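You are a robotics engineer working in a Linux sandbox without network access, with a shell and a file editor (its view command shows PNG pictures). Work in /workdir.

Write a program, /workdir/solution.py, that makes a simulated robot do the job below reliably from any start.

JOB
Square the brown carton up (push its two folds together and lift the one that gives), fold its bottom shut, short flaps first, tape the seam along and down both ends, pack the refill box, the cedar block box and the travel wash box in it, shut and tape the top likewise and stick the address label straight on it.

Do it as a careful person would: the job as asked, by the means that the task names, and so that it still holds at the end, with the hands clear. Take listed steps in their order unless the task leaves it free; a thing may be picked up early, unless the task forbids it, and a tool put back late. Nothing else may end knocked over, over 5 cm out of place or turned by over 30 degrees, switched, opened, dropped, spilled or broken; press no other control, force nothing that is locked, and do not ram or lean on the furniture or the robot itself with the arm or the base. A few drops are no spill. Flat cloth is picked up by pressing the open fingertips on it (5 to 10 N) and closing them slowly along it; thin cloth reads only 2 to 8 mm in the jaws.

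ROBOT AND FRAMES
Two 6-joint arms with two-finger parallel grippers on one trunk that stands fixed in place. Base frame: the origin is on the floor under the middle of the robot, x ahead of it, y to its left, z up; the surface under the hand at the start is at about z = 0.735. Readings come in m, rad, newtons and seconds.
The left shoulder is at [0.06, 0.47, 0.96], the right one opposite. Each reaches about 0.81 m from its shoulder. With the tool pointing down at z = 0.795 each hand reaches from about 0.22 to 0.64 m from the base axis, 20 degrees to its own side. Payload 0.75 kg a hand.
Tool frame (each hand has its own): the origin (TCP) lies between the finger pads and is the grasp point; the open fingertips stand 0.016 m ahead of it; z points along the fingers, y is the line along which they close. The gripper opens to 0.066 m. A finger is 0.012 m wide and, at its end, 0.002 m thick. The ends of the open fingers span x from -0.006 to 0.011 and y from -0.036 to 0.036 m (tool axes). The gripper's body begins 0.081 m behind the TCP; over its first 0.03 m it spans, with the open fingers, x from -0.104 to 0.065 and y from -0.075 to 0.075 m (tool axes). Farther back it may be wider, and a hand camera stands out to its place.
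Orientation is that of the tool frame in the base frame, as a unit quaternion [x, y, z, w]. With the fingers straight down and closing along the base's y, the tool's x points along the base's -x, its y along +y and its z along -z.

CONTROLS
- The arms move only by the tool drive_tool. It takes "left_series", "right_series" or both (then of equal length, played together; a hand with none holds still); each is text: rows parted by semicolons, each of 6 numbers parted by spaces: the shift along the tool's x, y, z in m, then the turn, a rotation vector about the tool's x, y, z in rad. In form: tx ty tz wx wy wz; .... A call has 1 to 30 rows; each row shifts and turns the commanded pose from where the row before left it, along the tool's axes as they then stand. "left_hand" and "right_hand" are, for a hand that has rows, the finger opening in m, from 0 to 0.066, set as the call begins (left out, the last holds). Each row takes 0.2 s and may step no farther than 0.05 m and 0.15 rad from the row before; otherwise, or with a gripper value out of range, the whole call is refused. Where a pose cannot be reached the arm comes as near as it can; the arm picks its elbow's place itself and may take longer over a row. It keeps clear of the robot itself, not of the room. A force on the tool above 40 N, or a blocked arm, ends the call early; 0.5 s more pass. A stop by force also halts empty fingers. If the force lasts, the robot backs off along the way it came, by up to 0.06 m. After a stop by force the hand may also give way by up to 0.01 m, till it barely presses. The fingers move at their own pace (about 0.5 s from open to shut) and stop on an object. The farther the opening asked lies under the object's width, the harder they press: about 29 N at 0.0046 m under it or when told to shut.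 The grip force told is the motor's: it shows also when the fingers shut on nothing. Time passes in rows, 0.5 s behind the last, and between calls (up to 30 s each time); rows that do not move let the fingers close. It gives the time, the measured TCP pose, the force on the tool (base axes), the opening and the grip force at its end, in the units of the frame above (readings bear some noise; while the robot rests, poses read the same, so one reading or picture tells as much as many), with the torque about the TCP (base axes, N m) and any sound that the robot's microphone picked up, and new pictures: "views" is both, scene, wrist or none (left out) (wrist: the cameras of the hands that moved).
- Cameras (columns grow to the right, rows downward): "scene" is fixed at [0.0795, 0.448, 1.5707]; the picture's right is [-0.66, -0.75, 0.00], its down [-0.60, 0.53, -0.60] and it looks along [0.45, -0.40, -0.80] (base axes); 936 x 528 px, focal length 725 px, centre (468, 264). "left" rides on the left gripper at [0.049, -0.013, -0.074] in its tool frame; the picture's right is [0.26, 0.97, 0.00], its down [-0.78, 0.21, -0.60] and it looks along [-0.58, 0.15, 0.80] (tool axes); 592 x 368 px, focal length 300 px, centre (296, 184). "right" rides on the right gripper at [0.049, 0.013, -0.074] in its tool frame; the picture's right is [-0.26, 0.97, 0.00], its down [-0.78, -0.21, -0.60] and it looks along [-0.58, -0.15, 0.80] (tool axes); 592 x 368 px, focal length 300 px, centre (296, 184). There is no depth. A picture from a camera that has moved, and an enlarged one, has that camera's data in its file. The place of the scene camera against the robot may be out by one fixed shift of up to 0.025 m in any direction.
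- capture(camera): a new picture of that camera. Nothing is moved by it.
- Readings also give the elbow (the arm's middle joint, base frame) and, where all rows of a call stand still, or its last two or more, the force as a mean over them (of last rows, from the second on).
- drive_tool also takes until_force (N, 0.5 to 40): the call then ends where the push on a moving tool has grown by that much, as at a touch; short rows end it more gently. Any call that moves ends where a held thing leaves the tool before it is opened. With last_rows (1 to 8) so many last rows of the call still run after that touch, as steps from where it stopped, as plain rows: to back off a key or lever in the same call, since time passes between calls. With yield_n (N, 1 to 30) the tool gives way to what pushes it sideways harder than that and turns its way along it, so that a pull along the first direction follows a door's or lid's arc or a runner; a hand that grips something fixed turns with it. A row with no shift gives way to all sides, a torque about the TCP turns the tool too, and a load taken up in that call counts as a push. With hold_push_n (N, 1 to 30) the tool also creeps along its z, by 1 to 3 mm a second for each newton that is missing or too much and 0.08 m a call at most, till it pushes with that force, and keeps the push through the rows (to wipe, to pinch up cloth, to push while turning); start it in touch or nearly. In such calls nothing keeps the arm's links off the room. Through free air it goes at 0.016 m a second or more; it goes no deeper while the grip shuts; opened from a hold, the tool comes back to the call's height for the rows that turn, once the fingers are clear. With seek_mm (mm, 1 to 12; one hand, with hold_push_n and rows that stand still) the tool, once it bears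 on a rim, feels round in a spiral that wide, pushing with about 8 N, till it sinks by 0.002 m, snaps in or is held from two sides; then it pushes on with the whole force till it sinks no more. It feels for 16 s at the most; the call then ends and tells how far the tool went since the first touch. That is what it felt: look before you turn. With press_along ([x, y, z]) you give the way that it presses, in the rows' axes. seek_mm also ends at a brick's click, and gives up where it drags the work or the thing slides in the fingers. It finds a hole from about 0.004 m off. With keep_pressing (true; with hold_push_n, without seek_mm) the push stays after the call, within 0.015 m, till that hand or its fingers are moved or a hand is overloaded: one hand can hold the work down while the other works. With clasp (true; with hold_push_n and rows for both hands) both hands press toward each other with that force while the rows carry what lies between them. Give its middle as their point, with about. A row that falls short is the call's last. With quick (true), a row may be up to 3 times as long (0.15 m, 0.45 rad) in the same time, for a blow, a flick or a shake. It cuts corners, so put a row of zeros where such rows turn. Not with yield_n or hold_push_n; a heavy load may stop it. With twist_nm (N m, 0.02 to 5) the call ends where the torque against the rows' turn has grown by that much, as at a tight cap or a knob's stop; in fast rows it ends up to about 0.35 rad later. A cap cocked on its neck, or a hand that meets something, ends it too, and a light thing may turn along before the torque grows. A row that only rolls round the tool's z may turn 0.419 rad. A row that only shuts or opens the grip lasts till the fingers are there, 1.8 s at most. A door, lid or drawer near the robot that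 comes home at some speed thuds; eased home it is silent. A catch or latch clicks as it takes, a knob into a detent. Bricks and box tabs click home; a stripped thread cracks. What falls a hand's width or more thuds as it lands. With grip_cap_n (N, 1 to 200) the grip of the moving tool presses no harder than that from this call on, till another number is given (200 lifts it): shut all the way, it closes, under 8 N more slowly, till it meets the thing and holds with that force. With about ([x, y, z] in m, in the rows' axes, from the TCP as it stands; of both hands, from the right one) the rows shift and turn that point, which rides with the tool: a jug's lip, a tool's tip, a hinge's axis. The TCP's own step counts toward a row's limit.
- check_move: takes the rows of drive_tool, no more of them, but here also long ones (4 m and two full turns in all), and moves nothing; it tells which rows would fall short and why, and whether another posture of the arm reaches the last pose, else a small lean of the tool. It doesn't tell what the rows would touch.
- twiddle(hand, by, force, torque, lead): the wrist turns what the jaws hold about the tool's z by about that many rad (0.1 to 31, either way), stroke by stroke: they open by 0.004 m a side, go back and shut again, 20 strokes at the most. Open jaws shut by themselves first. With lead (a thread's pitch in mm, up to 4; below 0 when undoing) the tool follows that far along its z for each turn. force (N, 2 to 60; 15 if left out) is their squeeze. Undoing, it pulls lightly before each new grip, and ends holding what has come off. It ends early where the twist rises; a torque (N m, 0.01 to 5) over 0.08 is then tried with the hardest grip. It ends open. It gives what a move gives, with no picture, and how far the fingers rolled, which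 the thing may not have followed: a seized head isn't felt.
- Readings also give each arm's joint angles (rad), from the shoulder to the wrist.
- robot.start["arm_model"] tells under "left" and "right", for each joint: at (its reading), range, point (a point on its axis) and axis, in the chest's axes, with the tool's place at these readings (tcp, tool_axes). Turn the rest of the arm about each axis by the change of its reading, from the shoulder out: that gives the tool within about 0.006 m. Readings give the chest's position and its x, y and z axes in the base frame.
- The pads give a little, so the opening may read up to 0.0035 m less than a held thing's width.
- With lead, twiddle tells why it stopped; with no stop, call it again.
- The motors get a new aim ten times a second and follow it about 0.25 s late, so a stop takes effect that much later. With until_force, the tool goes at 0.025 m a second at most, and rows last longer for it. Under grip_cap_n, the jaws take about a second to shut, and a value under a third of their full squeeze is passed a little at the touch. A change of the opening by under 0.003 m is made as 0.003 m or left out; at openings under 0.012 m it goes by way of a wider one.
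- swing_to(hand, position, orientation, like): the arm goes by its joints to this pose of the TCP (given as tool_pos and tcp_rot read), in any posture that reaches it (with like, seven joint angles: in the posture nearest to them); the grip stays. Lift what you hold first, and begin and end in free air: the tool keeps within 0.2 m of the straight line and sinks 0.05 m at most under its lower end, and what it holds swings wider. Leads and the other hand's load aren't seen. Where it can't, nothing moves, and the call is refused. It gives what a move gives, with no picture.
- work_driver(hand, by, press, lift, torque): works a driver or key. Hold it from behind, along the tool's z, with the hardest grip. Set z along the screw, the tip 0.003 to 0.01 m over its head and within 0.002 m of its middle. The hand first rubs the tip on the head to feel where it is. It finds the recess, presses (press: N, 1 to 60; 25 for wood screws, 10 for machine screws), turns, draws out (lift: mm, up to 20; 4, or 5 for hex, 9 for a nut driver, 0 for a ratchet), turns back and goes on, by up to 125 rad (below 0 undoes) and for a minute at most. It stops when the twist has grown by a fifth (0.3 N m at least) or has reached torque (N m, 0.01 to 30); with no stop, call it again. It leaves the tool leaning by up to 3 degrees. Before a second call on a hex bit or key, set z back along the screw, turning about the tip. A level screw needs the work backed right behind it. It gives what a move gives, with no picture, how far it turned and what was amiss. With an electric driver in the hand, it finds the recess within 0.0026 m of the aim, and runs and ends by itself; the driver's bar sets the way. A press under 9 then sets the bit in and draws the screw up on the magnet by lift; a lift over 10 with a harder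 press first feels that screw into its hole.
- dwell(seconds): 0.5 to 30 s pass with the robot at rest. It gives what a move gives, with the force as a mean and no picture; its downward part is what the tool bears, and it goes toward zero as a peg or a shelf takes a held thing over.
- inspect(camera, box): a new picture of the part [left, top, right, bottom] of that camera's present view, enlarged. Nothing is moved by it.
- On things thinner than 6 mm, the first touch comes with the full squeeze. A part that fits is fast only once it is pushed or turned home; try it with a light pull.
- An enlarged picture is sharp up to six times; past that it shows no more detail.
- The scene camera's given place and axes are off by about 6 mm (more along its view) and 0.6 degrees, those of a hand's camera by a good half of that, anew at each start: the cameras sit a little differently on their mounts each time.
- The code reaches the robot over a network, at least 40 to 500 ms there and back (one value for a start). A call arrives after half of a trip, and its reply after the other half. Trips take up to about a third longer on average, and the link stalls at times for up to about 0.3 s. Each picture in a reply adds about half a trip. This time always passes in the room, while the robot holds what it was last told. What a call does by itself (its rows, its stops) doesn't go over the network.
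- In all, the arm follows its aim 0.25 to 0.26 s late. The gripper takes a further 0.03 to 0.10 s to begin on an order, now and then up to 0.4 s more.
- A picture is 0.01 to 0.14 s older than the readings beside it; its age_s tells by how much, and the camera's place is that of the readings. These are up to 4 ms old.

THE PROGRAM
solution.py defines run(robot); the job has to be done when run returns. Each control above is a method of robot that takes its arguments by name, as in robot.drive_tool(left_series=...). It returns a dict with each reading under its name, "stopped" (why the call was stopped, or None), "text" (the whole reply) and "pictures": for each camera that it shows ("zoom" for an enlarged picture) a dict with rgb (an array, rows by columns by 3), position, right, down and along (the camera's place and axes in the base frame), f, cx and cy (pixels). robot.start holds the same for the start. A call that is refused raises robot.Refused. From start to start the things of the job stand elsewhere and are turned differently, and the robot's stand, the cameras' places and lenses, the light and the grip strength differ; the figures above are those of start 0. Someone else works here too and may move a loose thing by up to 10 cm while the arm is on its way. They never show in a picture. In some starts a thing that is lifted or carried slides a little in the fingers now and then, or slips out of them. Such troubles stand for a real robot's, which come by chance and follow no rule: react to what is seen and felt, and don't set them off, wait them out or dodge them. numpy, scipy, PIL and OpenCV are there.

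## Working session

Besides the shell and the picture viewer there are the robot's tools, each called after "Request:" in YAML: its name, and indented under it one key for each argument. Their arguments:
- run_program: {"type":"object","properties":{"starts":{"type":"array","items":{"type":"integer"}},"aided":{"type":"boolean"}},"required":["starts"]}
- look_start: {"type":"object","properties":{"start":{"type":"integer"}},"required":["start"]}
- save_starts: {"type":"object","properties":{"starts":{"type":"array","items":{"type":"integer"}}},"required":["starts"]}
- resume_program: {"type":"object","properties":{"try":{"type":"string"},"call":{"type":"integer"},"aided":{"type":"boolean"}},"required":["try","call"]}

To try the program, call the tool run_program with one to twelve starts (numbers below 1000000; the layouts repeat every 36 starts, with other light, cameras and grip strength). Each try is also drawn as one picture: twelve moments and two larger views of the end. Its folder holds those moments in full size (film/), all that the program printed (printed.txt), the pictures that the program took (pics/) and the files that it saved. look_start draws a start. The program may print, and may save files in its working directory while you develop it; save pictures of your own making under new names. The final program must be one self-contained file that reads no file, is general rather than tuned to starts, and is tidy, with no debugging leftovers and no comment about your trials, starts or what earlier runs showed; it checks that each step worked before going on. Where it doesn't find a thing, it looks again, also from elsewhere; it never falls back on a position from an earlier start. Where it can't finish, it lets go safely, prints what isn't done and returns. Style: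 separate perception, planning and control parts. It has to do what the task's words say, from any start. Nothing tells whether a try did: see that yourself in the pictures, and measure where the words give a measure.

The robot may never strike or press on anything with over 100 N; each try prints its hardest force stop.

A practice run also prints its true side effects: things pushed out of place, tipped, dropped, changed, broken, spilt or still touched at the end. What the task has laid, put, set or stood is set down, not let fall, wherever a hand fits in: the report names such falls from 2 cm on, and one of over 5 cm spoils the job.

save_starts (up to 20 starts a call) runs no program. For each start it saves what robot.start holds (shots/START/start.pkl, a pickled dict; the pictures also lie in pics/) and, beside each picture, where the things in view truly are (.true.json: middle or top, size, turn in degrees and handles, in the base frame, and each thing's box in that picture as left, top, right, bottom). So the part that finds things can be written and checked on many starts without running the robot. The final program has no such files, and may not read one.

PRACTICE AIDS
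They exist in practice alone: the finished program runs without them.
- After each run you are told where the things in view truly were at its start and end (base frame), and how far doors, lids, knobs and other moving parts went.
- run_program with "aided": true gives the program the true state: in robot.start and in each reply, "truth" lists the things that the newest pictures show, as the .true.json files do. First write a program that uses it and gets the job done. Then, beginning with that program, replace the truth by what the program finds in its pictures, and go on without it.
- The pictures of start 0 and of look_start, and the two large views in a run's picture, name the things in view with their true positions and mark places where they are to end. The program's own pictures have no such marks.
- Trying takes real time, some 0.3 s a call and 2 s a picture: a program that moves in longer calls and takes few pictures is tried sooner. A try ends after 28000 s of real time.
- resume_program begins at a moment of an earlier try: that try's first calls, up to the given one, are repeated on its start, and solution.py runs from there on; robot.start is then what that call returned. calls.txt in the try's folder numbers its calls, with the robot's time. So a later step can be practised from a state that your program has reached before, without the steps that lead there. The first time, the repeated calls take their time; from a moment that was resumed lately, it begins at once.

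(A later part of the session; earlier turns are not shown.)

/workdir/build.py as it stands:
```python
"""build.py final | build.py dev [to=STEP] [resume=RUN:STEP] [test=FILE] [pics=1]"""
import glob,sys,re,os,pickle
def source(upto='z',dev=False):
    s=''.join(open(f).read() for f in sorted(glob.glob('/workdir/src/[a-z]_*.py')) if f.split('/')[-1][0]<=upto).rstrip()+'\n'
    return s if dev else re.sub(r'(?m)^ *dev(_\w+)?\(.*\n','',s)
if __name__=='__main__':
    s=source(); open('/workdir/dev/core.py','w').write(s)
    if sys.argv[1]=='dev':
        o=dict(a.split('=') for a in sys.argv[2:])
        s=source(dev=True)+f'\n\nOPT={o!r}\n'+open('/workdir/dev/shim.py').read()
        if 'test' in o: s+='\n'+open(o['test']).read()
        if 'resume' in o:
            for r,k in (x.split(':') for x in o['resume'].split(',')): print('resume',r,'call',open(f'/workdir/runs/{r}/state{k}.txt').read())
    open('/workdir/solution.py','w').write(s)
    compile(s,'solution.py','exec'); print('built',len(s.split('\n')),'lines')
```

```bash
cd /workdir && sed -n 430,839p src/g_steps.py; cat tmp/t_stroke.py
```

```text
        """Folds both short flaps in at once, so that the carton is not pushed away."""
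        control, opening = self.control, 0.04
        self.centre_carton()
        for hand in HANDS:
            self.approach(hand, "carton", lambda: self.site().short_flap_pad(hand, 0, 0.12, 0.015, 0, opening), grip=opening)
        site = self.site()
        control.move_both({hand: site.short_flap_pad(hand, 0, 0.052, 0.015, 0, opening) for hand in HANDS}, speed=0.02)
        control.settle(*HANDS)
        for angles in ((0, 10, 20), (30, 40, 50), (60, 70, 80, 90), (100, 110), (122,)):
            force = np.interp(angles[-1], [0, 60], [2, 5])
            control.move_both({hand: [site.short_flap_pad(hand, angle, np.interp(angle, [70, 110], [0.052, 0.043]), 0.002,
                                                          np.interp(angle, [10, 100], [0, 48]), opening) for angle in angles]
                               for hand in HANDS}, speed=0.01,
                              force={hand: force * swing(-MIRROR[hand] * site.along, -Z, angles[-1]) for hand in HANDS})
            dev("short", angles[-1], [arm.pose.p - arm.aim.p for arm in self.arms.values()], truth=angles[-1] in (50, 122))
        control.move_both({hand: [site.short_flap_pad(hand, angle, 0.045, 0.008, 48, opening) for angle in (100, 80, 60)]
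                           + [site.short_flap_pad(hand, 0, 0.09, 0.02, 30, opening)] for hand in HANDS},
                          speed=0.015, force={hand: NO_FORCE for hand in HANDS})
        self.expect_flaps((0, 0), 60)
        self.crease_short_flaps()

    def crease_short_flaps(self):
        """Squeezes each short flap against its wall, after which it stays level."""
        control = self.control
        control.move_both({hand: self.site().astride_end(hand, 0, 0.1) for hand in HANDS},
                          grip={hand: WIDE_OPEN for hand in HANDS}, hold=1)
        for hand in HANDS:
            self.eyes.glance(hand, "carton")
        site = self.site()
        control.move_both({hand: site.astride_end(hand, 0.007, 0.05) for hand in HANDS})
        control.settle(*HANDS)
        control.move_both({hand: site.astride_end(hand, 0.007, -0.035) for hand in HANDS}, speed=0.012)
        dev("astride", [arm.pose.p - arm.aim.p for arm in self.arms.values()], truth=True)
        for rows in (5, 8):
            control.stay(HANDS, rows, grip={hand: 0.016 for hand in HANDS})
        dev("squeeze", [(arm.opening, arm.squeeze) for arm in self.arms.values()], truth=True)
        control.stay(HANDS, 3, grip={hand: WIDE_OPEN for hand in HANDS})
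        control.move_both({hand: site.astride_end(hand, 0.007, 0.11) for hand in HANDS}, speed=0.02)
        self.expect_flaps((0, 0), 91, 0.03)
        dev("creased", truth=True)
        self.park("right")
        self.eyes.locate("carton", "left")

    def flap_angle(self, side):
        """How far the front (-1) or the back (1) long flap is folded in."""
        return max(np.degrees(self.estimate["carton"][5 + side]), 0)

    def look_along_seam(self, hand):
        """A picture of the carton's top and of the end wall on the hand's side, in which both long flaps stand out."""
        site, end = self.site(), MIRROR[hand]
        points = np.vstack([site.area((-0.03 * end, 0.113 * end), (-0.07, 0.07)) + site.top * Z,
                            site.area((0.113 * end,), (-0.06, 0.06)) + (site.top - 0.06) * Z])
        return self.eyes.look(hand, points, distance=0.26, side=swing(end * site.along, Z, 45))

    def pinch_long_flap(self, side):
        """Takes a long flap by its near end."""
        control, arm = self.control, self.arms["left"]

        def pinch():
            return self.site().end_pinch(side, self.flap_angle(side))

        for _ in range(3):
            self.approach("left", "carton", lambda: shifted(backed_off(pinch(), 0.06), 0.01 * Z), grip=0.04)
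            control.move("left", [backed_off(pinch(), 0.035), pinch()], speed=0.02)
            control.grip("left", 0)
            dev("end pinch", side, self.flap_angle(side), arm.opening, arm.pose.p - arm.aim.p)
            if self.holds("left", CARD):
                return
            control.grip("left", 0.04)
            control.move("left", backed_off(arm.aim, 0.06))
            self.estimate.loosen("carton", [0.01, 0.01, 0.05, 0.05, 0.2, 0, 0.2, 0])
            self.eyes.locate("carton", "left")
        raise Failed("a long flap could not be taken")

    def crease_long_flap(self, side):
        """The left hand bends a long flap and the right one presses it flat; it then stays half shut."""
        control, left, right = self.control, self.arms["left"], self.arms["right"]
        self.approach("right", "carton", lambda: self.site().long_flap_press(side, 70, 0.1), grip=0)
        self.pinch_long_flap(side)
        site = self.site()
        most = max(angle for angle in range(50, 75, 2) if angle == 50 or room(
            "left", *arm_balls("left", postures("left", site.end_pinch(side, angle))[0], 0), FURNITURE) > 0.008)
        control.move("left", [site.end_pinch(side, angle) for angle in np.linspace(self.flap_angle(side), most, 8)],
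                     turning=0.08)
        control.move("right", site.long_flap_press(side, most, 0.02))
        control.settle("right")
        inward = swing(-side * site.across, -Z, most)
        control.move("right", site.long_flap_press(side, most), speed=0.01, force=4 * inward)
        dev("crease", most, left.opening, left.pose.p - left.aim.p, right.pose.p - right.aim.p, truth=True)
        control.grip("left", 0.03, 2)
        loose = shifted(left.aim, -0.01 * inward)
        control.move("left", [loose, shifted(backed_off(loose, 0.03), 0.005 * Z), shifted(backed_off(loose, 0.055), 0.03 * Z)],
                     speed=0.02)
        dev("let go", truth=True)
        control.move("right", site.long_flap_press(side, 90), speed=0.005, force=-11 * Z, hold=8)
        dev("flat", site.local(right.tips) - site.top * Z, truth=True)
        control.move("right", [site.long_flap_press(side, angle, 0.003) for angle in (75, 55)], speed=0.008, force=NO_FORCE)
        control.move("right", site.long_flap_press(side, 70, 0.1))
        self.expect_flaps([50 if flap == side else self.flap_angle(flap) for flap in (-1, 1)], 91, 0.12)
        dev("rest", truth=True)

    def fold_long_flaps(self):
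        """Creases the long flaps until both stay half shut, from where one hand can press them down together."""
        self.centre_carton()
        for _ in range(3):
            sides = [side for side in (-1, 1) if self.flap_angle(side) < 45]
            if not sides:
                return
            for side in sides:
                self.crease_long_flap(side)
            self.eyes.locate("carton", "right")
            self.park("right")
            self.approach("left", "carton", lambda: self.site().astride_seam(-0.01, 0, 0.08, 25), grip=0.055)
        raise Failed("the long flaps do not stay half shut")

    def hold_long_flaps(self, joined):
        """Presses both long flaps shut with the left hand; they are half shut unless tape has joined them."""
        control = self.control
        self.approach("left", "carton", lambda: self.site().astride_seam(-0.01, 0, 0.08, 25), grip=0.055)
        site = self.site()
        control.move("left", site.astride_seam(-0.01, 0, 0.05, 25))
        control.settle("left")
        control.move("left", site.astride_seam(-0.01, 0, 0.001, 25), speed=0.006, force=-20 * Z, hold=2)
        self.expect_flaps((89, 89), 91, 0.02)
        view = control.capture("left")
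        self.eyes.examine(view, ["carton"])
        self.eyes.examine(self.eyes.zoom(self.world.corners("carton")), ["carton"])
        dev("held", site.local(self.arms["left"].tips) - site.top * Z, site.local(self.site().centre), truth=True)
        if not (joined or self.world.seam_is_shut(view)) or np.linalg.norm(self.site().centre - site.centre) > 0.013:
            raise Failed("the long flaps did not go down together")


class Taping(Handling, Folding):
    """Runs the tape gun up the far end, along the seam and down the near end."""

    def roller_place(self, site):
        gun = compose(self.arms["right"].pose, self.gun_in_hand)
        return site.local(gun.p + gun.R @ GUN_ROLLER) - site.top * Z

    def roll_to(self, site, along, height, lean, roll=1.5, **options):
        self.control.move("right", site.roller(self.gun_in_hand, along, height, lean, roll),
                          **{"speed": 0.008, "turning": 0.06, **options})
        dev("  roll", "%.0f %.0f %.0f" % (1000 * along, 1000 * height, lean), (1000 * self.roller_place(site)).round().astype(int), "P", site.local(site.centre + self.arms["right"].push).round().astype(int), "rips", self.control.sounds.count("rip"), gun_truth(site))

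    def roll_on_wall(self, site, along, *pose):
        """Rolls to a height on an end wall and presses hard enough for the tape; gives the aim along the carton."""
        inward = -np.sign(along)
        self.roll_to(site, along, *pose)
        while inward * self.arms["right"].push @ site.along < 5.2 and abs(along) > 0.06:
            along += 0.008 * inward
            self.roll_to(site, along, *pose)
        return along

    def roll_on_top(self, site, along, lean):
        """Rolls along the top, aimed just under where the roller bears; gives how far it has sunk."""
        before = self.roller_place(site)[2]
        self.roll_to(site, along, np.clip(before - 0.003, -0.015, 0.025), lean, force=-7 * Z)
        return before - self.roller_place(site)[2]

    def steady_carton(self, site, across, force):
        self.control.move("left", site.side_hold(0.025, across, 0.02))
        self.control.settle("left")
        self.control.move("left", site.side_hold(0.025, across, 0.004), speed=0.01)
        self.control.stay(["left"], 3, force={"left": -force * Z})

    def lift_left_hand(self):
        self.control.stay(["left"], 2, force={"left": NO_FORCE})
        self.control.shift("left", 0.025 * Z, speed=0.015)

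    def fetch_gun(self):
        """Takes the gun, lets it sag to its stop in the jaws, and shows it to the left hand's camera."""
        control, arm, site = self.control, self.arms["right"], self.site()
        self.take_gun()
        control.shift("right", 0.04 * Z)
        control.grip("right", 0, 5, GENTLE_GRIP)
        control.grip("right", 0, 3)
        control.shift("right", 0.16 * Z - 0.04 * Y)
        control.travel("right", site.roller(GUN_IN_HAND, 0.165, 0.05, 18, 3))
        self.estimate.set("held gun", 0, HeldGun.SPREAD)
        gun, sightings = compose(arm.pose, GUN_IN_HAND), 0
        points = np.vstack([gun.p + block(vec(0.18, 0.08, 0.1), 0.07 * X) @ gun.R.T,
                            site.area((0.05,), (-0.075, 0.075)) + site.top * Z])
        for slew in (0, 40, 15, 55):
            view = self.eyes.look("left", points, distance=0.27, side=swing(swing(-site.along, site.across, slew), Z, 25))
            self.eyes.examine(view, ["carton"])
            sightings += self.world.find_held_gun(view, arm.pose)
            dev_seen(self.world, view, ["held gun"], ["held gun"])
            dev("held gun", sightings, self.estimate["held gun"], self.estimate.spread("held gun"))
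            if sightings == 2:
                break
        self.gun_in_hand = self.world.things["held gun"].in_hand(self.estimate["held gun"])

    def tape_far_end(self, site):
        """Starts the tape on the far wall and rolls up over the edge."""
        self.roll_to(site, 0.155, 0.045, 18, 3)
        self.control.settle("right")
        self.roll_to(site, 0.15, -0.03, 32, speed=0.02)
        along = 0.094
        for height in (-0.03, -0.018, -0.006):
            along = self.roll_on_wall(site, along, height, 39)
        for height in np.arange(0.002, 0.06, 0.005):
            self.roll_to(site, along, height, 39)
            if height > 0.01 and self.roller_place(site)[0] < along + 0.01:
                break
        self.roll_to(site, 0.08, height, 14)

    def tape_seam(self, site):
        """Rolls along the seam until the roller drops off the near edge; gives where that is."""
        self.roll_to(site, 0.08, 0.009, 14, speed=0.005)
        for along in (0.08, 0.08, 0.07, 0.058, 0.045):
            self.roll_on_top(site, along, 13)
        self.lift_left_hand()
        self.control.move("left", site.astride_seam(-0.055, 0.01, 0.05))
        self.control.travel("left", site.side_hold(-0.04, 0.085, 0.045))
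        self.steady_carton(site, 0.058, 15)
        for along, lean in ((0.02, 5), (-0.005, -5), (-0.03, -15), (-0.055, -25), (-0.075, -33)):
            self.roll_on_top(site, along, lean)
        top = self.roller_place(site)[2]
        for along in np.arange(-0.083, -0.16, -0.008):
            self.roll_to(site, along, top - 0.003, -33)
            if self.roller_place(site)[2] < top - 0.007:
                break
        return along - 0.008, top - 0.018

    def tape_near_end(self, site, edge, height):
        """Rolls down the near wall, and tips the gun and draws it off so that its blade cuts the tape."""
        self.roll_to(site, edge, height, -48, 7, force=NO_FORCE)
        self.lift_left_hand()
        self.steady_carton(site, 0, 22)
        self.roll_to(site, edge, height, -68, 11)
        along = edge + 0.03
        for drop in (0, 0.012, 0.024, 0.036):
            along = self.roll_on_wall(site, along, height - drop, -68, 11)
        cuts, height = self.control.sounds.count("snap"), height - 0.036
        for along, lean in ((along, -56), (along, -48), (along, -40), (-0.14, -35), (-0.175, -30)):
            if self.control.sounds.count("snap") == cuts:
                self.roll_to(site, along, height, lean, 9, speed=0.012)
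        self.control.move("right", [site.roller(self.gun_in_hand, *stop) for stop in (
            (min(along, -0.15), height + 0.01, -38, 9), (-0.17, 0.04, -30, 10), (-0.12, 0.11, -20, 12))], speed=0.02)

    def run_tape(self):
        """One stroke with the gun, which is then laid back."""
        control, site = self.control, self.site()
        control.sounds.clear()
        self.tape_far_end(site)
        self.tape_near_end(site, *self.tape_seam(site))
        dev("tape", control.sounds.count("rip"), control.sounds.count("snap"), truth=True)
        self.lift_left_hand()
        control.shift("left", 0.07 * Z + 0.08 * unit(flat(SHOULDER["left"] - site.centre)))
        self.put_gun_back()

    def put_gun_back(self):
        place = self.layout.gun_place(self.gun_home, self.world.carton.stance)
        self.control.travel("right", shifted(gun_grasp(self.world.things["gun"].pose(place)), 0.22 * Z - 0.03 * Y))
        self.lay_gun(place)

    def taped_spots(self):
        """Looks at the carton from both ends, and tells for each spot of the seam and the ends whether tape shows."""
        taped = np.zeros(len(TAPE_SPOTS), bool)
        for hand in 2 * HANDS[::-1]:
            self.park(OTHER[hand])
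            self.expect_flaps((80, 80), 91, 0.3)
            self.eyes.locate("carton", hand)
            view = self.look_along_seam(hand)
            self.expect_flaps((80, 80), 91, 0.3)
            self.eyes.examine(view, ["carton"])
            contrast = self.world.tape_contrast(view)
            dev("taped", self.flap_angle(-1), self.flap_angle(1), [int(1000 * contrast.get(spot, -0.009)) for spot in range(13)])
            taped[[spot for spot in contrast if contrast[spot] > 0.06]] = True
            if taped.all():
                break
        return taped

    def tape(self):
        joined = False
        for _ in range(4):
            self.centre_carton()
            self.fetch_gun()
            self.hold_long_flaps(joined)
            self.run_tape()
            taped = self.taped_spots()
            joined = taped[1:-1].sum() > 4
            self.expect_flaps(*(((90, 90), 91, 0.02) if joined else ((54, 54), 91, 0.15)))
            if taped.all():
                return
            self.eyes.locate("carton", "left")
        raise Failed("the tape does not stick all along the seam")


class Filling(Handling, Folding):
    def pack(self):
        self.centre_carton()
        for name in PACKING:
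            for _ in range(6):
                hold = self.layout.packing_hold(name)
                if hold is None:
                    self.move_box(name)
                elif self.take_box(name, "left", *hold) and self.put_in(name):
                    break
            else:
                raise Failed(f"the {name} could not be packed")

    def put_in(self, name):
        """Lowers the held box into the carton, with the hand along its diagonal, and checks that it is there."""
        control, arm, site = self.control, self.arms["left"], self.site()
        grasp, rail, floor = PACKING[name]
        lean, along = max(grasp.lean, 12), max(rail, -0.02)

        def tips_over(height, lean=grasp.lean, along=rail):
            return site.inside(31, lean, along, floor + height + 0.107 * np.cos(np.radians(lean)))

        control.travel("left", site.inside(40, 12, -0.02, 0.385))
        control.move("left", site.inside(40, 12, -0.02, 0.24))
        control.settle("left")
        control.move("left", site.inside(40, 12, -0.02, 0.197), speed=0.01)
        dev("rail", site.local(arm.pose.p) - site.local(arm.aim.p), arm.felt[2], arm.opening)
        control.move("left", site.inside(31, lean, along, 0.197), turning=0.06)
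        control.move("left", tips_over(0.04, lean, along), speed=0.01)
        dev("in", site.local(arm.pose.p) - site.local(arm.aim.p), arm.felt[2])
        control.move("left", tips_over(0.03), speed=0.01, turning=0.06)
        control.move("left", tips_over(0.012), speed=0.005)
        dev("floor", site.local(arm.pose.p) - site.local(arm.aim.p), arm.felt[2], arm.opening, truth=True)
        arm.carry(None)
        control.grip("left", arm.opening + 0.013, 3)
        control.move("left", [tips_over(0.05), site.inside(31, lean, along, 0.2), site.inside(31, lean, along, 0.36)],
                     speed=0.015, hold=1)
        self.expect_flaps((0, 0), 0)
        self.eyes.locate("carton", "left")
        return self.is_packed(name)

    def is_packed(self, name):
        site = self.site()
        view = self.eyes.look("left", site.area((-0.09, 0.09), (-0.05, 0.05)) + 0.1 * Z, distance=0.26, side=Z)
        self.eyes.examine(view, ["carton"])
        dev("packed", name, self.world.seen_inside(view, name), box_truth(name, site))
        return True


class Labelling(Workbench):
    def take_label(self, hold):
        """Pinches the label's free edge and peels it off the feeder."""
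        control, arm = self.control, self.arms["right"]
        slope = np.tan(np.radians(hold.pitch))

        def pose(depth, height):
            return label_grasp(self.world.place("label"), hold, depth, height)

        for _ in range(4):
            self.approach("right", "label", lambda: pose(-0.02, 0.06), grip=0.03, flipped=hold.flipped)
            control.move("right", pose(-0.015, 0.02 * slope), speed=0.015)
            control.settle("right")
            control.move("right", pose(LABEL_DEPTH, -0.003 * slope), speed=0.008)
            control.settle("right")
            dev_zoom(arm.tips, 0.08)
            control.move("right", pose(LABEL_DEPTH, 0.018 * slope), grip=0, speed=0.002, hold=4)
            dev("label", hold, arm.opening, arm.squeeze)
            dev_zoom(arm.tips, 0.08)
            control.move("right", [pose(0.002, 0.005 + 0.018 * slope), pose(-0.008, 0.025)], speed=0.004)
            control.move("right", [pose(-0.008, 0.06), pose(0, 0.15)], speed=0.008)
            dev("peeled", arm.opening, arm.squeeze)
            dev_zoom(arm.tips, 0.15)
            if self.has_label():
                return
            control.grip("right", 0.03)
            self.estimate.loosen("label", [0.005, 0.005, 0.05])
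            self.eyes.locate("label", "right")
        raise Failed("the label could not be taken")

    def has_label(self):
        return self.arms["right"].squeeze > 22

    def dab(self, site, along):
        pose = site.astride_seam(along, LABEL_ACROSS, 0.002, 28)
        self.control.move("left", [shifted(pose, 0.02 * Z), pose], speed=0.01)
        self.control.stay(["left"], 3, force={"left": -8 * Z})

    def lift_finger(self):
        self.control.stay(["left"], 1, force={"left": NO_FORCE})
        self.control.shift("left", 0.02 * Z)

    def stick_label(self):
        control = self.control
        self.eyes.locate("carton", "right")
        hold = self.layout.label_hold()
        self.take_label(hold)
        self.approach("left", "carton", lambda: self.site().astride_seam(-0.11, LABEL_ACROSS, 0.07, 28), grip=0)
        site = self.site()
        self.arms["right"].carry("label", [vec(0, 0, 0.04, 0.05), vec(0, 0, 0.08, 0.06)])
        control.travel("right", site.label_hold(hold, 0, 0.15))
        self.arms["right"].carry(None)
        control.move("right", site.label_hold(hold, -0.022, 0.09))
        control.settle("right")
        dev_zoom(site.at(0, 0, 0.15), 0.15)
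        control.move("right", [site.label_hold(hold, *stop) for stop in
                               ((-0.022, 0.07), (-0.01, 0.05), (-0.004, 0.035), (0, 0.02), (0, 0.013))], speed=0.005)
        self.dab(site, -0.04)
        dev_zoom(site.at(0, 0, 0.15), 0.15)
        control.grip("right", 0.01, 3)
        control.move("right", site.label_hold(hold, 0.03, 0.016), speed=0.005)
        control.move("right", site.label_hold(hold, 0.05, 0.08))
        self.park("right")
        for along in (0, 0.04):
            self.lift_finger()
            self.dab(site, along)
        self.lift_finger()
        control.shift("left", 0.07 * Z - 0.03 * site.along)
        self.estimate.set("stuck label", np.r_[site.at(0, LABEL_ACROSS, 0)[:2], site.state[2]], [0.015, 0.015, 0.15])
        self.world.known.add("stuck label")
        self.eyes.locate("stuck label", "left")
        dev("stuck", site.local(self.world.place("stuck label").p), self.estimate["stuck label"][2] - site.state[2], box_truth("address label", site))
def test(job,steps):
    def f():
        for a in job.arms.values(): a.carry(None)
        job.world.things['held gun']=HeldGun()
        job.lift_left_hand(); job.control.shift('left',0.06*Z); job.expect_flaps((50,50),91,0.1)
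        job.tape()
    steps[6]=('stroke',f)
    return steps
```

```bash
cd /workdir && cp -r src bak/src_d && python3 build.py dev resume=086_start5:5,086_start26:5,086_start12:5,086_start30:5 n=1 gun=1 cams=1 test=tmp/t_stroke.py && cat tmp/stroke.sh tmp/ed.py
```

```text
resume 086_start5 call 306
resume 086_start26 call 260
resume 086_start12 call 294
resume 086_start30 call 288
built 2588 lines
#!/bin/bash
# stroke.sh RUN [N] : N-th tape stroke, compact, three steps per line
awk -v n=${2:-1} '/ gun [0-9]/{g=1} /  roll/{if(g){k++;g=0}} k==n&&/  roll|heard| tape /' runs/$1/log.txt | sed -E 's/^[0-9]+ +roll //; s/rips /r/; s/ +!! [0-9]+ heard://; s/ +$//' | cut -c1-${W:-60} | paste -d'|' - - -

def sub(f,a,b,n=1):
    p='/workdir/src/'+f; s=open(p).read(); assert s.count(a)>=1,(f,a)
    if n==1: assert s.count(a)==1,(f,a,s.count(a))
    open(p,'w').write(s.replace(a,b))
def swap(f,start,end,new):
    """replaces from the text `start` up to (not including) the text `end`"""
    p='/workdir/src/'+f; s=open(p).read(); assert s.count(start)==1,(f,start,s.count(start)); i=s.index(start)
    j=len(s) if end is None else s.index(end,i+len(start))
    open(p,'w').write(s[:i]+new+s[j:])
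```

Request:
resume_program:
  try: "086_start5"
  call: 306
  aided: true

```text
start 5: the program ran to its end; ended at 608 s after 196 calls; force stops 0; side effects: none; picture: runs/089_start5/film.png
truly, at the start (base frame, m): brown carton middle [0.415, -0.023, 0.737], turned -72.0 degrees; refill box middle [0.394, 0.371, 0.755], turned 20.0 degrees; brown carton inside top [0.358, -0.042, 0.813], turned -72.0 degrees; cedar block box middle [0.527, 0.172, 0.75], turned 64.0 degrees; travel wash box middle [0.322, 0.2, 0.752], turned 141.0 degrees; address label middle [0.664, -0.396, 0.81], turned -69.0 degrees; brown carton back bottom flap middle [0.363, -0.198, 0.746], turned to 0.0 degrees (shut 90.0, open 0.0); brown carton back wall middle [0.462, -0.165, 0.746], turned to 178.0 degrees (shut 90.0, open 0.0); brown carton front bottom flap middle [0.316, -0.055, 0.737], turned to 0.0 degrees (shut 90.0, open 0.0); brown carton left bottom flap middle [0.309, -0.021, 0.743], turned to 0.0 degrees (shut 90.0, open 0.0); brown carton left wall middle [0.404, 0.01, 0.743], turned to 2.0 degrees (shut 90.0, open 0.0); brown carton back top flap middle [0.56, -0.133, 0.746], turned to 0.0 degrees (shut 90.0, open 0.0); brown carton front top flap middle [0.514, 0.01, 0.737], turned to 0.0 degrees (shut 90.0, open 0.0); brown carton left top flap middle [0.499, 0.042, 0.743], turned to 0.0 degrees (shut 90.0, open 0.0); red tape gun middle [0.431, -0.437, 0.764], turned -49.0 degrees; label feeder middle [0.688, -0.387, 0.772], turned -69.0 degrees
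truly, at the end (base frame, m): brown carton middle [0.299, -0.105, 0.876], turned -35.0 degrees; refill box middle [0.394, 0.371, 0.755], turned 20.0 degrees; brown carton inside top [0.343, -0.042, 0.936], turned -35.0 degrees; cedar block box middle [0.562, 0.222, 0.75], turned 61.0 degrees; travel wash box middle [0.301, 0.244, 0.752], turned 91.0 degrees; address label middle [0.664, -0.396, 0.81], turned -69.0 degrees; brown carton left bottom flap middle [0.284, -0.002, 0.936], turned to 93.8 degrees (shut 90.0, open 0.0); brown carton left wall middle [0.254, 0.021, 0.876], turned to 87.4 degrees (shut 90.0, open 0.0); brown carton front bottom flap middle [0.321, -0.073, 0.942], turned to 90.4 degrees (shut 90.0, open 0.0); brown carton back bottom flap middle [0.37, -0.014, 0.942], turned to 90.4 degrees (shut 90.0, open 0.0); brown carton back wall middle [0.392, 0.017, 0.876], turned to 92.6 degrees (shut 90.0, open 0.0); brown carton left top flap middle [0.254, 0.021, 0.777], turned to 0.0 degrees (shut 90.0, open 0.0); brown carton right bottom flap middle [0.407, -0.085, 0.936], turned to 93.1 degrees (shut 90.0, open 0.0); brown carton front top flap middle [0.299, -0.105, 0.773], turned to 0.0 degrees (shut 90.0, open 0.0); brown carton right wall middle [0.437, -0.108, 0.876], turned to 87.4 degrees (shut 90.0, open 0.0); red tape gun middle [0.431, -0.437, 0.764], turned -48.0 degrees
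truly, parts that move: brown carton back bottom flap turns from 90 (shut) to 0 (open) degrees: 0 at the start, 0 to 90.4 on the way, 90.4 at the end; brown carton back wall turns from 90 (shut) to 0 (open) degrees: 178 at the start, 92.6 to 178 on the way, 92.6 at the end; brown carton front bottom flap turns from 90 (shut) to 0 (open) degrees: 0 at the start, 0 to 90.4 on the way, 90.4 at the end; brown carton left bottom flap turns from 90 (shut) to 0 (open) degrees: 0 at the start, 0 to 93.8 on the way, 93.8 at the end; brown carton left wall turns from 90 (shut) to 0 (open) degrees: 2 at the start, 2 to 87.4 on the way, 87.4 at the end; brown carton back top flap turns from 90 (shut) to 0 (open) degrees: 0 at the start, 0 to 1.9 on the way, 1.9 at the end; brown carton front top flap turns from 90 (shut) to 0 (open) degrees: 0 at the start, 0 to 2 on the way, 0 at the end; brown carton left top flap turns from 90 (shut) to 0 (open) degrees: 0 at the start, 0 to 0 on the way, 0 at the end
ALL DONE
```

```bash
cd /workdir && cat runs/089_start5/log.txt | cut -c1-170; ls runs/089_start5/fits
```

```text
312   see r gun 0.80(-6 -2 0)
317 gun 21.6 [-0.2 1.5 -0.5] 
326   see l none ['carton']
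326   see l hel 0.69
326 held gun 1 [0.3 -1.4 -3.4 6.7 10.6 -15.9] [2.4 1.7 2.2 17.2 12.4 27.2] 
329   see l car 0.93(-1 -1 -0) [88 53 91 53 91]
329   see l hel 0.75
329 held gun 2 [0.3 -1.6 -3.2 8.4 11.9 -12.5] [1.5 1.6 2.0 16.5 10.8 17.6] 
333   see l car 0.72(-2 -0 -0) [88 52 92 53 87]
340   see l car 0.58(-3 -1 -0) [88 89 91 89 91]
341   see s car 0.92(-2 -2 -1) [88 89 91 89 91]
342 held [-11.9 1.9 0.6] [1.1 -1.7 0.0] C[0.299, -0.108, 0.876] y-35 t90 bbf=90 fbf=90 ftf=2 lbf=94 lw=87 rbf=93
342   seam [-352.8 -75.6 -57.5 -34.8 37.9 51.8] [0.54 58.7 -45.6] 
345   roll 155 45 18 [158 -1 41] P [0 0 1] rips 0 | gam 18 roll 2 tilt 93 roller (160 -1 41) c(0 3 1)  
350   roll 150 -30 32 [152 -3 -26] P [0 0 2] rips 0 | gam 31 roll 2 tilt 92 roller (154 1 -27) c(0 3 1)  
353   roll 94 -30 39 [118 -3 -35] P [-5 0 2] rips 1 | gam 34 roll 3 tilt 92 roller (124 -2 -42) c(-0 3 1)  
356   roll 86 -30 39 [116 -3 -35] P [-7 -1 1] rips 1 | gam 33 roll 3 tilt 92 roller (126 -4 -45) c(-0 3 1)  
359   roll 86 -18 39 [113 -5 -24] P [-6 1 0] rips 2 | gam 32 roll 2 tilt 92 roller (125 -7 -37) c(-0 3 1)  
362   roll 86 -6 39 [113 -5 -14] P [-6 0 1] rips 2 | gam 32 roll 3 tilt 92 roller (125 -4 -27) c(-0 3 1)  
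365   roll 86 2 39 [113 -5 -5] P [-6 0 1] rips 3 | gam 33 roll 2 tilt 92 roller (124 -5 -17) c(-0 3 1)  
368   roll 86 7 39 [113 -5 2] P [-6 2 0] rips 3 | gam 33 roll 2 tilt 92 roller (124 -5 -10) c(-0 3 1)  
371   roll 86 12 39 [113 -5 6] P [-6 0 1] rips 3 | gam 33 roll 2 tilt 92 roller (124 -5 -6) c(-0 3 1)  
374   roll 86 17 39 [109 -4 16] P [-6 1 -2] rips 4 | gam 33 roll 2 tilt 92 roller (121 -5 3) c(-0 3 1)  
377   roll 86 22 39 [86 -3 25] P [0 2 0] rips 4 | gam 34 roll 1 tilt 91 roller (95 -1 13) c(-0 3 1)  
380   roll 80 22 14 [79 -3 25] P [0 3 -3] rips 4 | gam 11 roll 1 tilt 92 roller (89 -1 20) c(-0 3 1)  
383   roll 80 9 14 [78 0 15] P [0 4 -5] rips 4 | gam 12 roll 2 tilt 92 roller (87 2 11) c(-0 3 1)  
386   roll 80 12 13 [80 -2 14] P [0 2 -8] rips 5 | gam 11 roll 2 tilt 92 roller (87 1 12) c(-0 3 1)  
389   roll 80 11 13 [80 -2 14] P [0 1 -7] rips 5 | gam 11 roll 2 tilt 92 roller (85 2 12) c(-0 3 1)  
392   roll 70 11 13 [74 -5 14] P [-1 4 -9] rips 5 | gam 11 roll 1 tilt 92 roller (79 -4 12) c(-0 3 1)  
395   roll 58 11 13 [62 -6 14] P [-1 4 -8] rips 6 | gam 11 roll 2 tilt 91 roller (67 -2 12) c(-0 3 1)  
398   roll 45 11 13 [48 -4 14] P [-1 -1 -6] rips 6 | gam 11 roll 1 tilt 92 roller (52 -4 11) c(-0 3 1)  
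411   roll 20 10 5 [19 -6 13] P [0 5 -11] rips 8 | gam 4 roll 1 tilt 91 roller (23 -5 12) c(-0 3 1)  
414   roll -5 10 -5 [-8 -8 12] P [1 4 -7] rips 9 | gam -5 roll 1 tilt 91 roller (-5 -9 12) c(-0 3 1)  
417   roll -30 9 -15 [-30 -5 11] P [0 2 -4] rips 11 | gam -16 roll 1 tilt 91 roller (-25 -5 11) c(0 3 1)  
420   roll -55 8 -25 [-55 -6 10] P [0 2 -6] rips 12 | gam -26 roll 1 tilt 91 roller (-51 -7 11) c(0 3 1)  
423   roll -75 7 -33 [-74 -5 9] P [0 1 -7] rips 13 | gam -35 roll 1 tilt 90 roller (-70 -8 12) c(0 3 1)  
426   roll -83 6 -33 [-80 -4 9] P [0 1 -7] rips 13 | gam -34 roll 1 tilt 90 roller (-77 -6 11) c(0 3 1)  
429   roll -91 6 -33 [-88 -4 9] P [0 0 -7] rips 14 | gam -35 roll 2 tilt 90 roller (-83 -6 12) c(-0 3 1)  
432   roll -99 6 -33 [-96 -5 9] P [0 -1 -7] rips 14 | gam -35 roll 1 tilt 90 roller (-91 -8 11) c(-0 3 1)  
435   roll -107 6 -33 [-103 -5 8] P [0 -1 -7] rips 15 | gam -34 roll 1 tilt 90 roller (-100 -9 10) c(-0 3 1)  
438   roll -115 6 -33 [-113 -5 9] P [0 1 -7] rips 15 | gam -35 roll 1 tilt 90 roller (-109 -9 12) c(-0 3 1)  
441   roll -123 6 -33 [-132 -11 -4] P [1 1 0] rips 15 | gam -33 roll 0 tilt 89 roller (-128 -13 -2) c(-0 3 1)  
444   roll -131 -9 -48 [-134 -6 -11] P [0 1 3] rips 15 | gam -49 roll 7 tilt 93 roller (-128 -9 -7) c(-0 3 1)  
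454   roll -131 -9 -68 [-133 -8 -10] P [0 4 2] rips 15 | gam -68 roll 10 tilt 93 roller (-131 -12 -7) c(-1 4 1)  
457   roll -101 -9 -68 [-128 -6 -14] P [6 2 1] rips 16 | gam -65 roll 15 tilt 94 roller (-131 -4 -17) c(-2 5 1)  
460   roll -101 -21 -68 [-128 -6 -24] P [6 2 1] rips 17 | gam -65 roll 15 tilt 94 roller (-130 -4 -26) c(-2 5 1)  
463   roll -101 -33 -68 [-128 -6 -36] P [6 3 1] rips 17 | gam -65 roll 15 tilt 94 roller (-130 -4 -38) c(-2 5 1)  
466   roll -101 -45 -68 [-128 -6 -47] P [6 3 1] rips 18 | gam -65 roll 15 tilt 94 roller (-130 -4 -50) c(-2 5 1)  
469   roll -101 -45 -56 [-125 -7 -49] P [5 3 0] rips 18 | gam -52 roll 12 tilt 95 roller (-130 -7 -52) c(-2 5 1)  
   !! 470 heard: snap
472   roll -101 -45 -48 [-125 -8 -48] P [5 4 0] rips 18 | gam -44 roll 11 tilt 96 roller (-132 -5 -52) c(-2 5 1)  
474 tape 18 1 C[0.299, -0.105, 0.876] y-35 t90 bbf=90 fbf=90 lbf=94 lw=87 rbf=93
487   see r gun 0.82(-6 -3 -0)
491   see r car 0.93(-2 -3 -1) [87 87 91 84 91]
495   see r car 0.97(-1 -2 -0) [88 80 91 65 91]
495 taped 80 64.9 -9 -9 -9 -9 -9 -9 -9 19 82 121 159 179 167 
499   see l car 0.88 [88 82 91 80 91]
502   see l car 0.84(-1 -1 -0) [88 87 91 88 91]
502 taped 87.2 88.3 224 190 199 203 206 205 205 208 208 210 209 208 -9 
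=== 6 stroke done: call 502 t 608 cpu 6
0312_right.jpg
0326_left.jpg
0329_left.jpg
0333_left.jpg
0340_left.jpg
0341_scene.jpg
0487_right.jpg
0491_right.jpg
0495_right.jpg
0499_left.jpg
0502_left.jpg
```

```bash
cd /workdir
cat dev/fake.py; sed -n 1,200p runs/086_start21/log.txt | grep -n -B12 -A6 'left the tool' | tail -40 | cut -c1-150; grep -n '' runs/086_start21/calls.txt | tail -8 | cut -c1-200
```

```text
"""kinematic dry run with faked senses: python3 dev/fake.py START..."""
import sys,pickle,time,traceback; sys.path.insert(0,'/workdir'); import build; exec(build.source())
T=pickle.load(open('/workdir/tmp/truth0.pkl','rb'))
TN={'flat carton':'brown carton','leaflet':'carton leaflet','gun':'red tape gun','label':'address label'}
DEF={'gun':[.38,-.45,-1.2],'leaflet':[.76,0,-1.57],'refill box':[.35,.42,0],'cedar block box':[.56,.44,0]}
class Fake:
    class Refused(Exception): pass
    def __init__(s,n):
        s.start=pickle.load(open(f'/workdir/shots/{n}/start.pkl','rb')); s.r=dict(s.start); s.t=0; s.n=0; s.bad={}
        s.P={h:Pose(np.array(s.r[h+'_tool_pos']),Rotation.from_quat(s.r[h+'_tcp_rot']).as_matrix()) for h in HANDS}
    def put(s,h,P,near=None):
        s.P[h]=P; q=nearest_posture(h,P,np.delete(s.r[h+'_joint angles'] if near is None else near,2))
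        s.r[h+'_tool_pos']=P.p.tolist(); s.r[h+'_tcp_rot']=Rotation.from_matrix(P.R).as_quat().tolist(); s.r[h+'_joint angles']=np.insert(q,2,0).tolist()
    def out(s,text=''): s.n+=1; return dict(s.r,text=text,stopped=None,time=s.t)
    def swing_to(s,hand,position,orientation,like): s.put(hand,Pose(np.array(position),Rotation.from_quat(orientation).as_matrix()),like); s.t+=1.6; return s.out()
    def drive_tool(s,**k):
        for h in HANDS:
            if h+'_series' in k:
                rows=[np.array(r.split(),float) for r in k[h+'_series'].split(';')]; assert len(rows)<=30
                for r in rows:
                    assert np.linalg.norm(r[:3])<=0.05 and np.linalg.norm(r[3:])<=0.15
                    P=s.P[h]; s.put(h,Pose(P.p+P.R@r[:3],P.R@turn(r[3:])))
            if h+'_hand' in k: s.r[h+'_grip_width']=max(k[h+'_hand'],0.003)
        s.t+=0.2*len(rows)+0.5; return s.out('heard: rip, rip, snap')
    def dwell(s,seconds): return s.out()
def where():
    return '/'.join(f.name for f in traceback.extract_stack() if f.name not in('<module>','where','note','play','move','move_both','stay','shift','grip','<lambda>','dry'))[-40:]
def dry(n):
    F=Fake(n); job=Job(F); w=job.world
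    for k in REGIONS:
        t=T[n].get(TN.get(k,k)); w.estimate.set(k,[*t['centre'][:2],np.radians(t['yaw']+90*(k=='label'))] if t and 'centre' in t else DEF[k],[.002]*3); w.known.add(k)
    w.sought=set()
    Control.view=Control.capture=lambda *a: None; World.find_fingers=lambda *a: True; Eyes.zoom=lambda *a: None
    Eyes.examine=lambda s,v,names: set(names); Control.touch_down=Control.settle=lambda *a,**k: None
    Handling.holds=lambda *a: True
    World.seen_inside=lambda *a: 1
    if not hasattr(Taping,'_rp'):
        Taping._rp=Taping.roller_place
        def rp(s,site):
            r=s._rp(site); return r+vec(0.02*(r[2]<0.028 and r[0]>0.09),0,0.02*(-0.113<r[0]<0))
        Taping.roller_place=rp
    for nm in ('is_packed','has_label'):
        setattr(Job,nm,lambda *a: True)
    if not hasattr(Erecting,'_of'): Erecting._of=Erecting.open_folds; Control._play=Control.play
    Erecting.open_folds=lambda s,*a: s._of(*a) or True
    Control.command_for=None; Arm.command_for=lambda s,g,w,f: tool_pose(s.hand,g)
    def note(key,v):
        key=(where(),key); F.bad[key]=min(F.bad.get(key,9),v)
    def play(s,goals,*a,**k):
        for h,qs in goals.items():
            Q=np.vstack([s.arms[h].goal]+list(qs)); P=tool_pose(h,Q); o=s.arms[OTHER[h]]
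            m=min(joint_margin(q) for q in Q[1:])
            if m<0.05: note(h[0]+' joint',m)
            r=np.linalg.norm(chain(h,Q[1:])[1]-SHOULDER[h],axis=1).max()
            if r>0.597: note(h[0]+' reach',-r)
            if np.abs(np.diff(Q,axis=0)).max()>0.45: note(h[0]+' jump',-np.abs(np.diff(Q,axis=0)).max())
            c,rad=arm_balls(h,Q[1:],s.arms[h].opening,s.arms[h].held); Qo=np.array(goals[o.hand]) if o.hand in goals else o.goal[None]; c2,r2=arm_balls(o.hand,Qo,o.opening)
            d=(np.linalg.norm(c[:,:,None]-c2[:,None],axis=-1)-rad[:,None]-r2).min()
            if d<0.02: note('arms',d)
            d=room(h,c,rad,FURNITURE[1:]).min()
            if d<0.01: note(h[0]+' platform',d)
            ob=[x for x in s.planner.obstacles(['carton','flat carton'])[3:]]
            d=room(h,c,rad,ob).min()
            if d<0.005 and not any(x in where() for x in('_box','_gun','take_label','dab')): note(h[0]+' thing',d)
        return s._play(goals,*a,**k)
    Control.play=play
    t=time.time()
    for name,step in job.steps():
        try: step()
        except Failed as e: print(n,'FAILED',name,e,where()); break
    print(n,'calls',F.n,'t',int(F.t),'cpu',int(time.time()-t),'; '.join(f'{a} {b} {v:.3f}' for (a,b),v in F.bad.items()))
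for n in (map(int,sys.argv[1:]) if len(sys.argv)>1 else range(36)): dry(n)
85-243 crease 74 2.5 [1.4 -0.3 0.0] [0.1 -3.1 1.0] C[0.295, -0.1, 0.876] y-37 t90 bbf=73 btf=1 fbf=50 lbf=93 lw=88 rbf=93
86-246 let go C[0.294, -0.1, 0.876] y-36 t90 bbf=73 fbf=50 lbf=93 lw=88 rbf=93
87-248 flat [30.0 16.3 -0.1] C[0.294, -0.101, 0.876] y-36 t90 bbf=90 fbf=50 lbf=93 lw=88 rbf=93
88-251 rest C[0.294, -0.099, 0.876] y-37 t90 bbf=50 btf=2 fbf=50 ftf=1 lbf=93 lw=87 rbf=93
89-254   see r car 0.91(3 1 0) [88 54 91 54 91]
90-258   see l car 0.89(3 2 0) [88 52 92 50 89]
91-266   seam [-178.4 -97.4 -69.2 -44.0 49.2 85.6] [0.548 55.1 -124.9] 
92-267 held [-11.9 -0.4 -0.7] True C[0.293, -0.1, 0.876] y-37 t90 bbf=90 fbf=90 lbf=93 lw=87 rbf=93
93-270   see r car 0.81(3 1 0) [87 89 91 89 91]
94-=== 5 fold the bottom's long flaps done: call 270 t 385 cpu 4
95-273   see r gun 0.77(-0 1 -0)
96-279 gun 21.7 [1.5 1.3 1.9] 
97:   STOP 282 stopped in row 8 (right hand): the held thing left the tool; the commanded pose is now the
98-   !! 282 heard: thud
99-286   roll 150 -35 32 [149 2 -32] P [0 -3 0] rips 0  
100-FAILED 6 tape the bottom Failed('the tape gun slipped out of the hand') 
279:279 397.7 s drive_tool
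280:280 399.0 s drive_tool
281:281 401.1 s drive_tool
282:282 403.9 s drive_tool
283:283 404.9 s swing_to
284:284 407.4 s drive_tool
285:285 408.3 s drive_tool
286:286 410.2 s drive_tool
```

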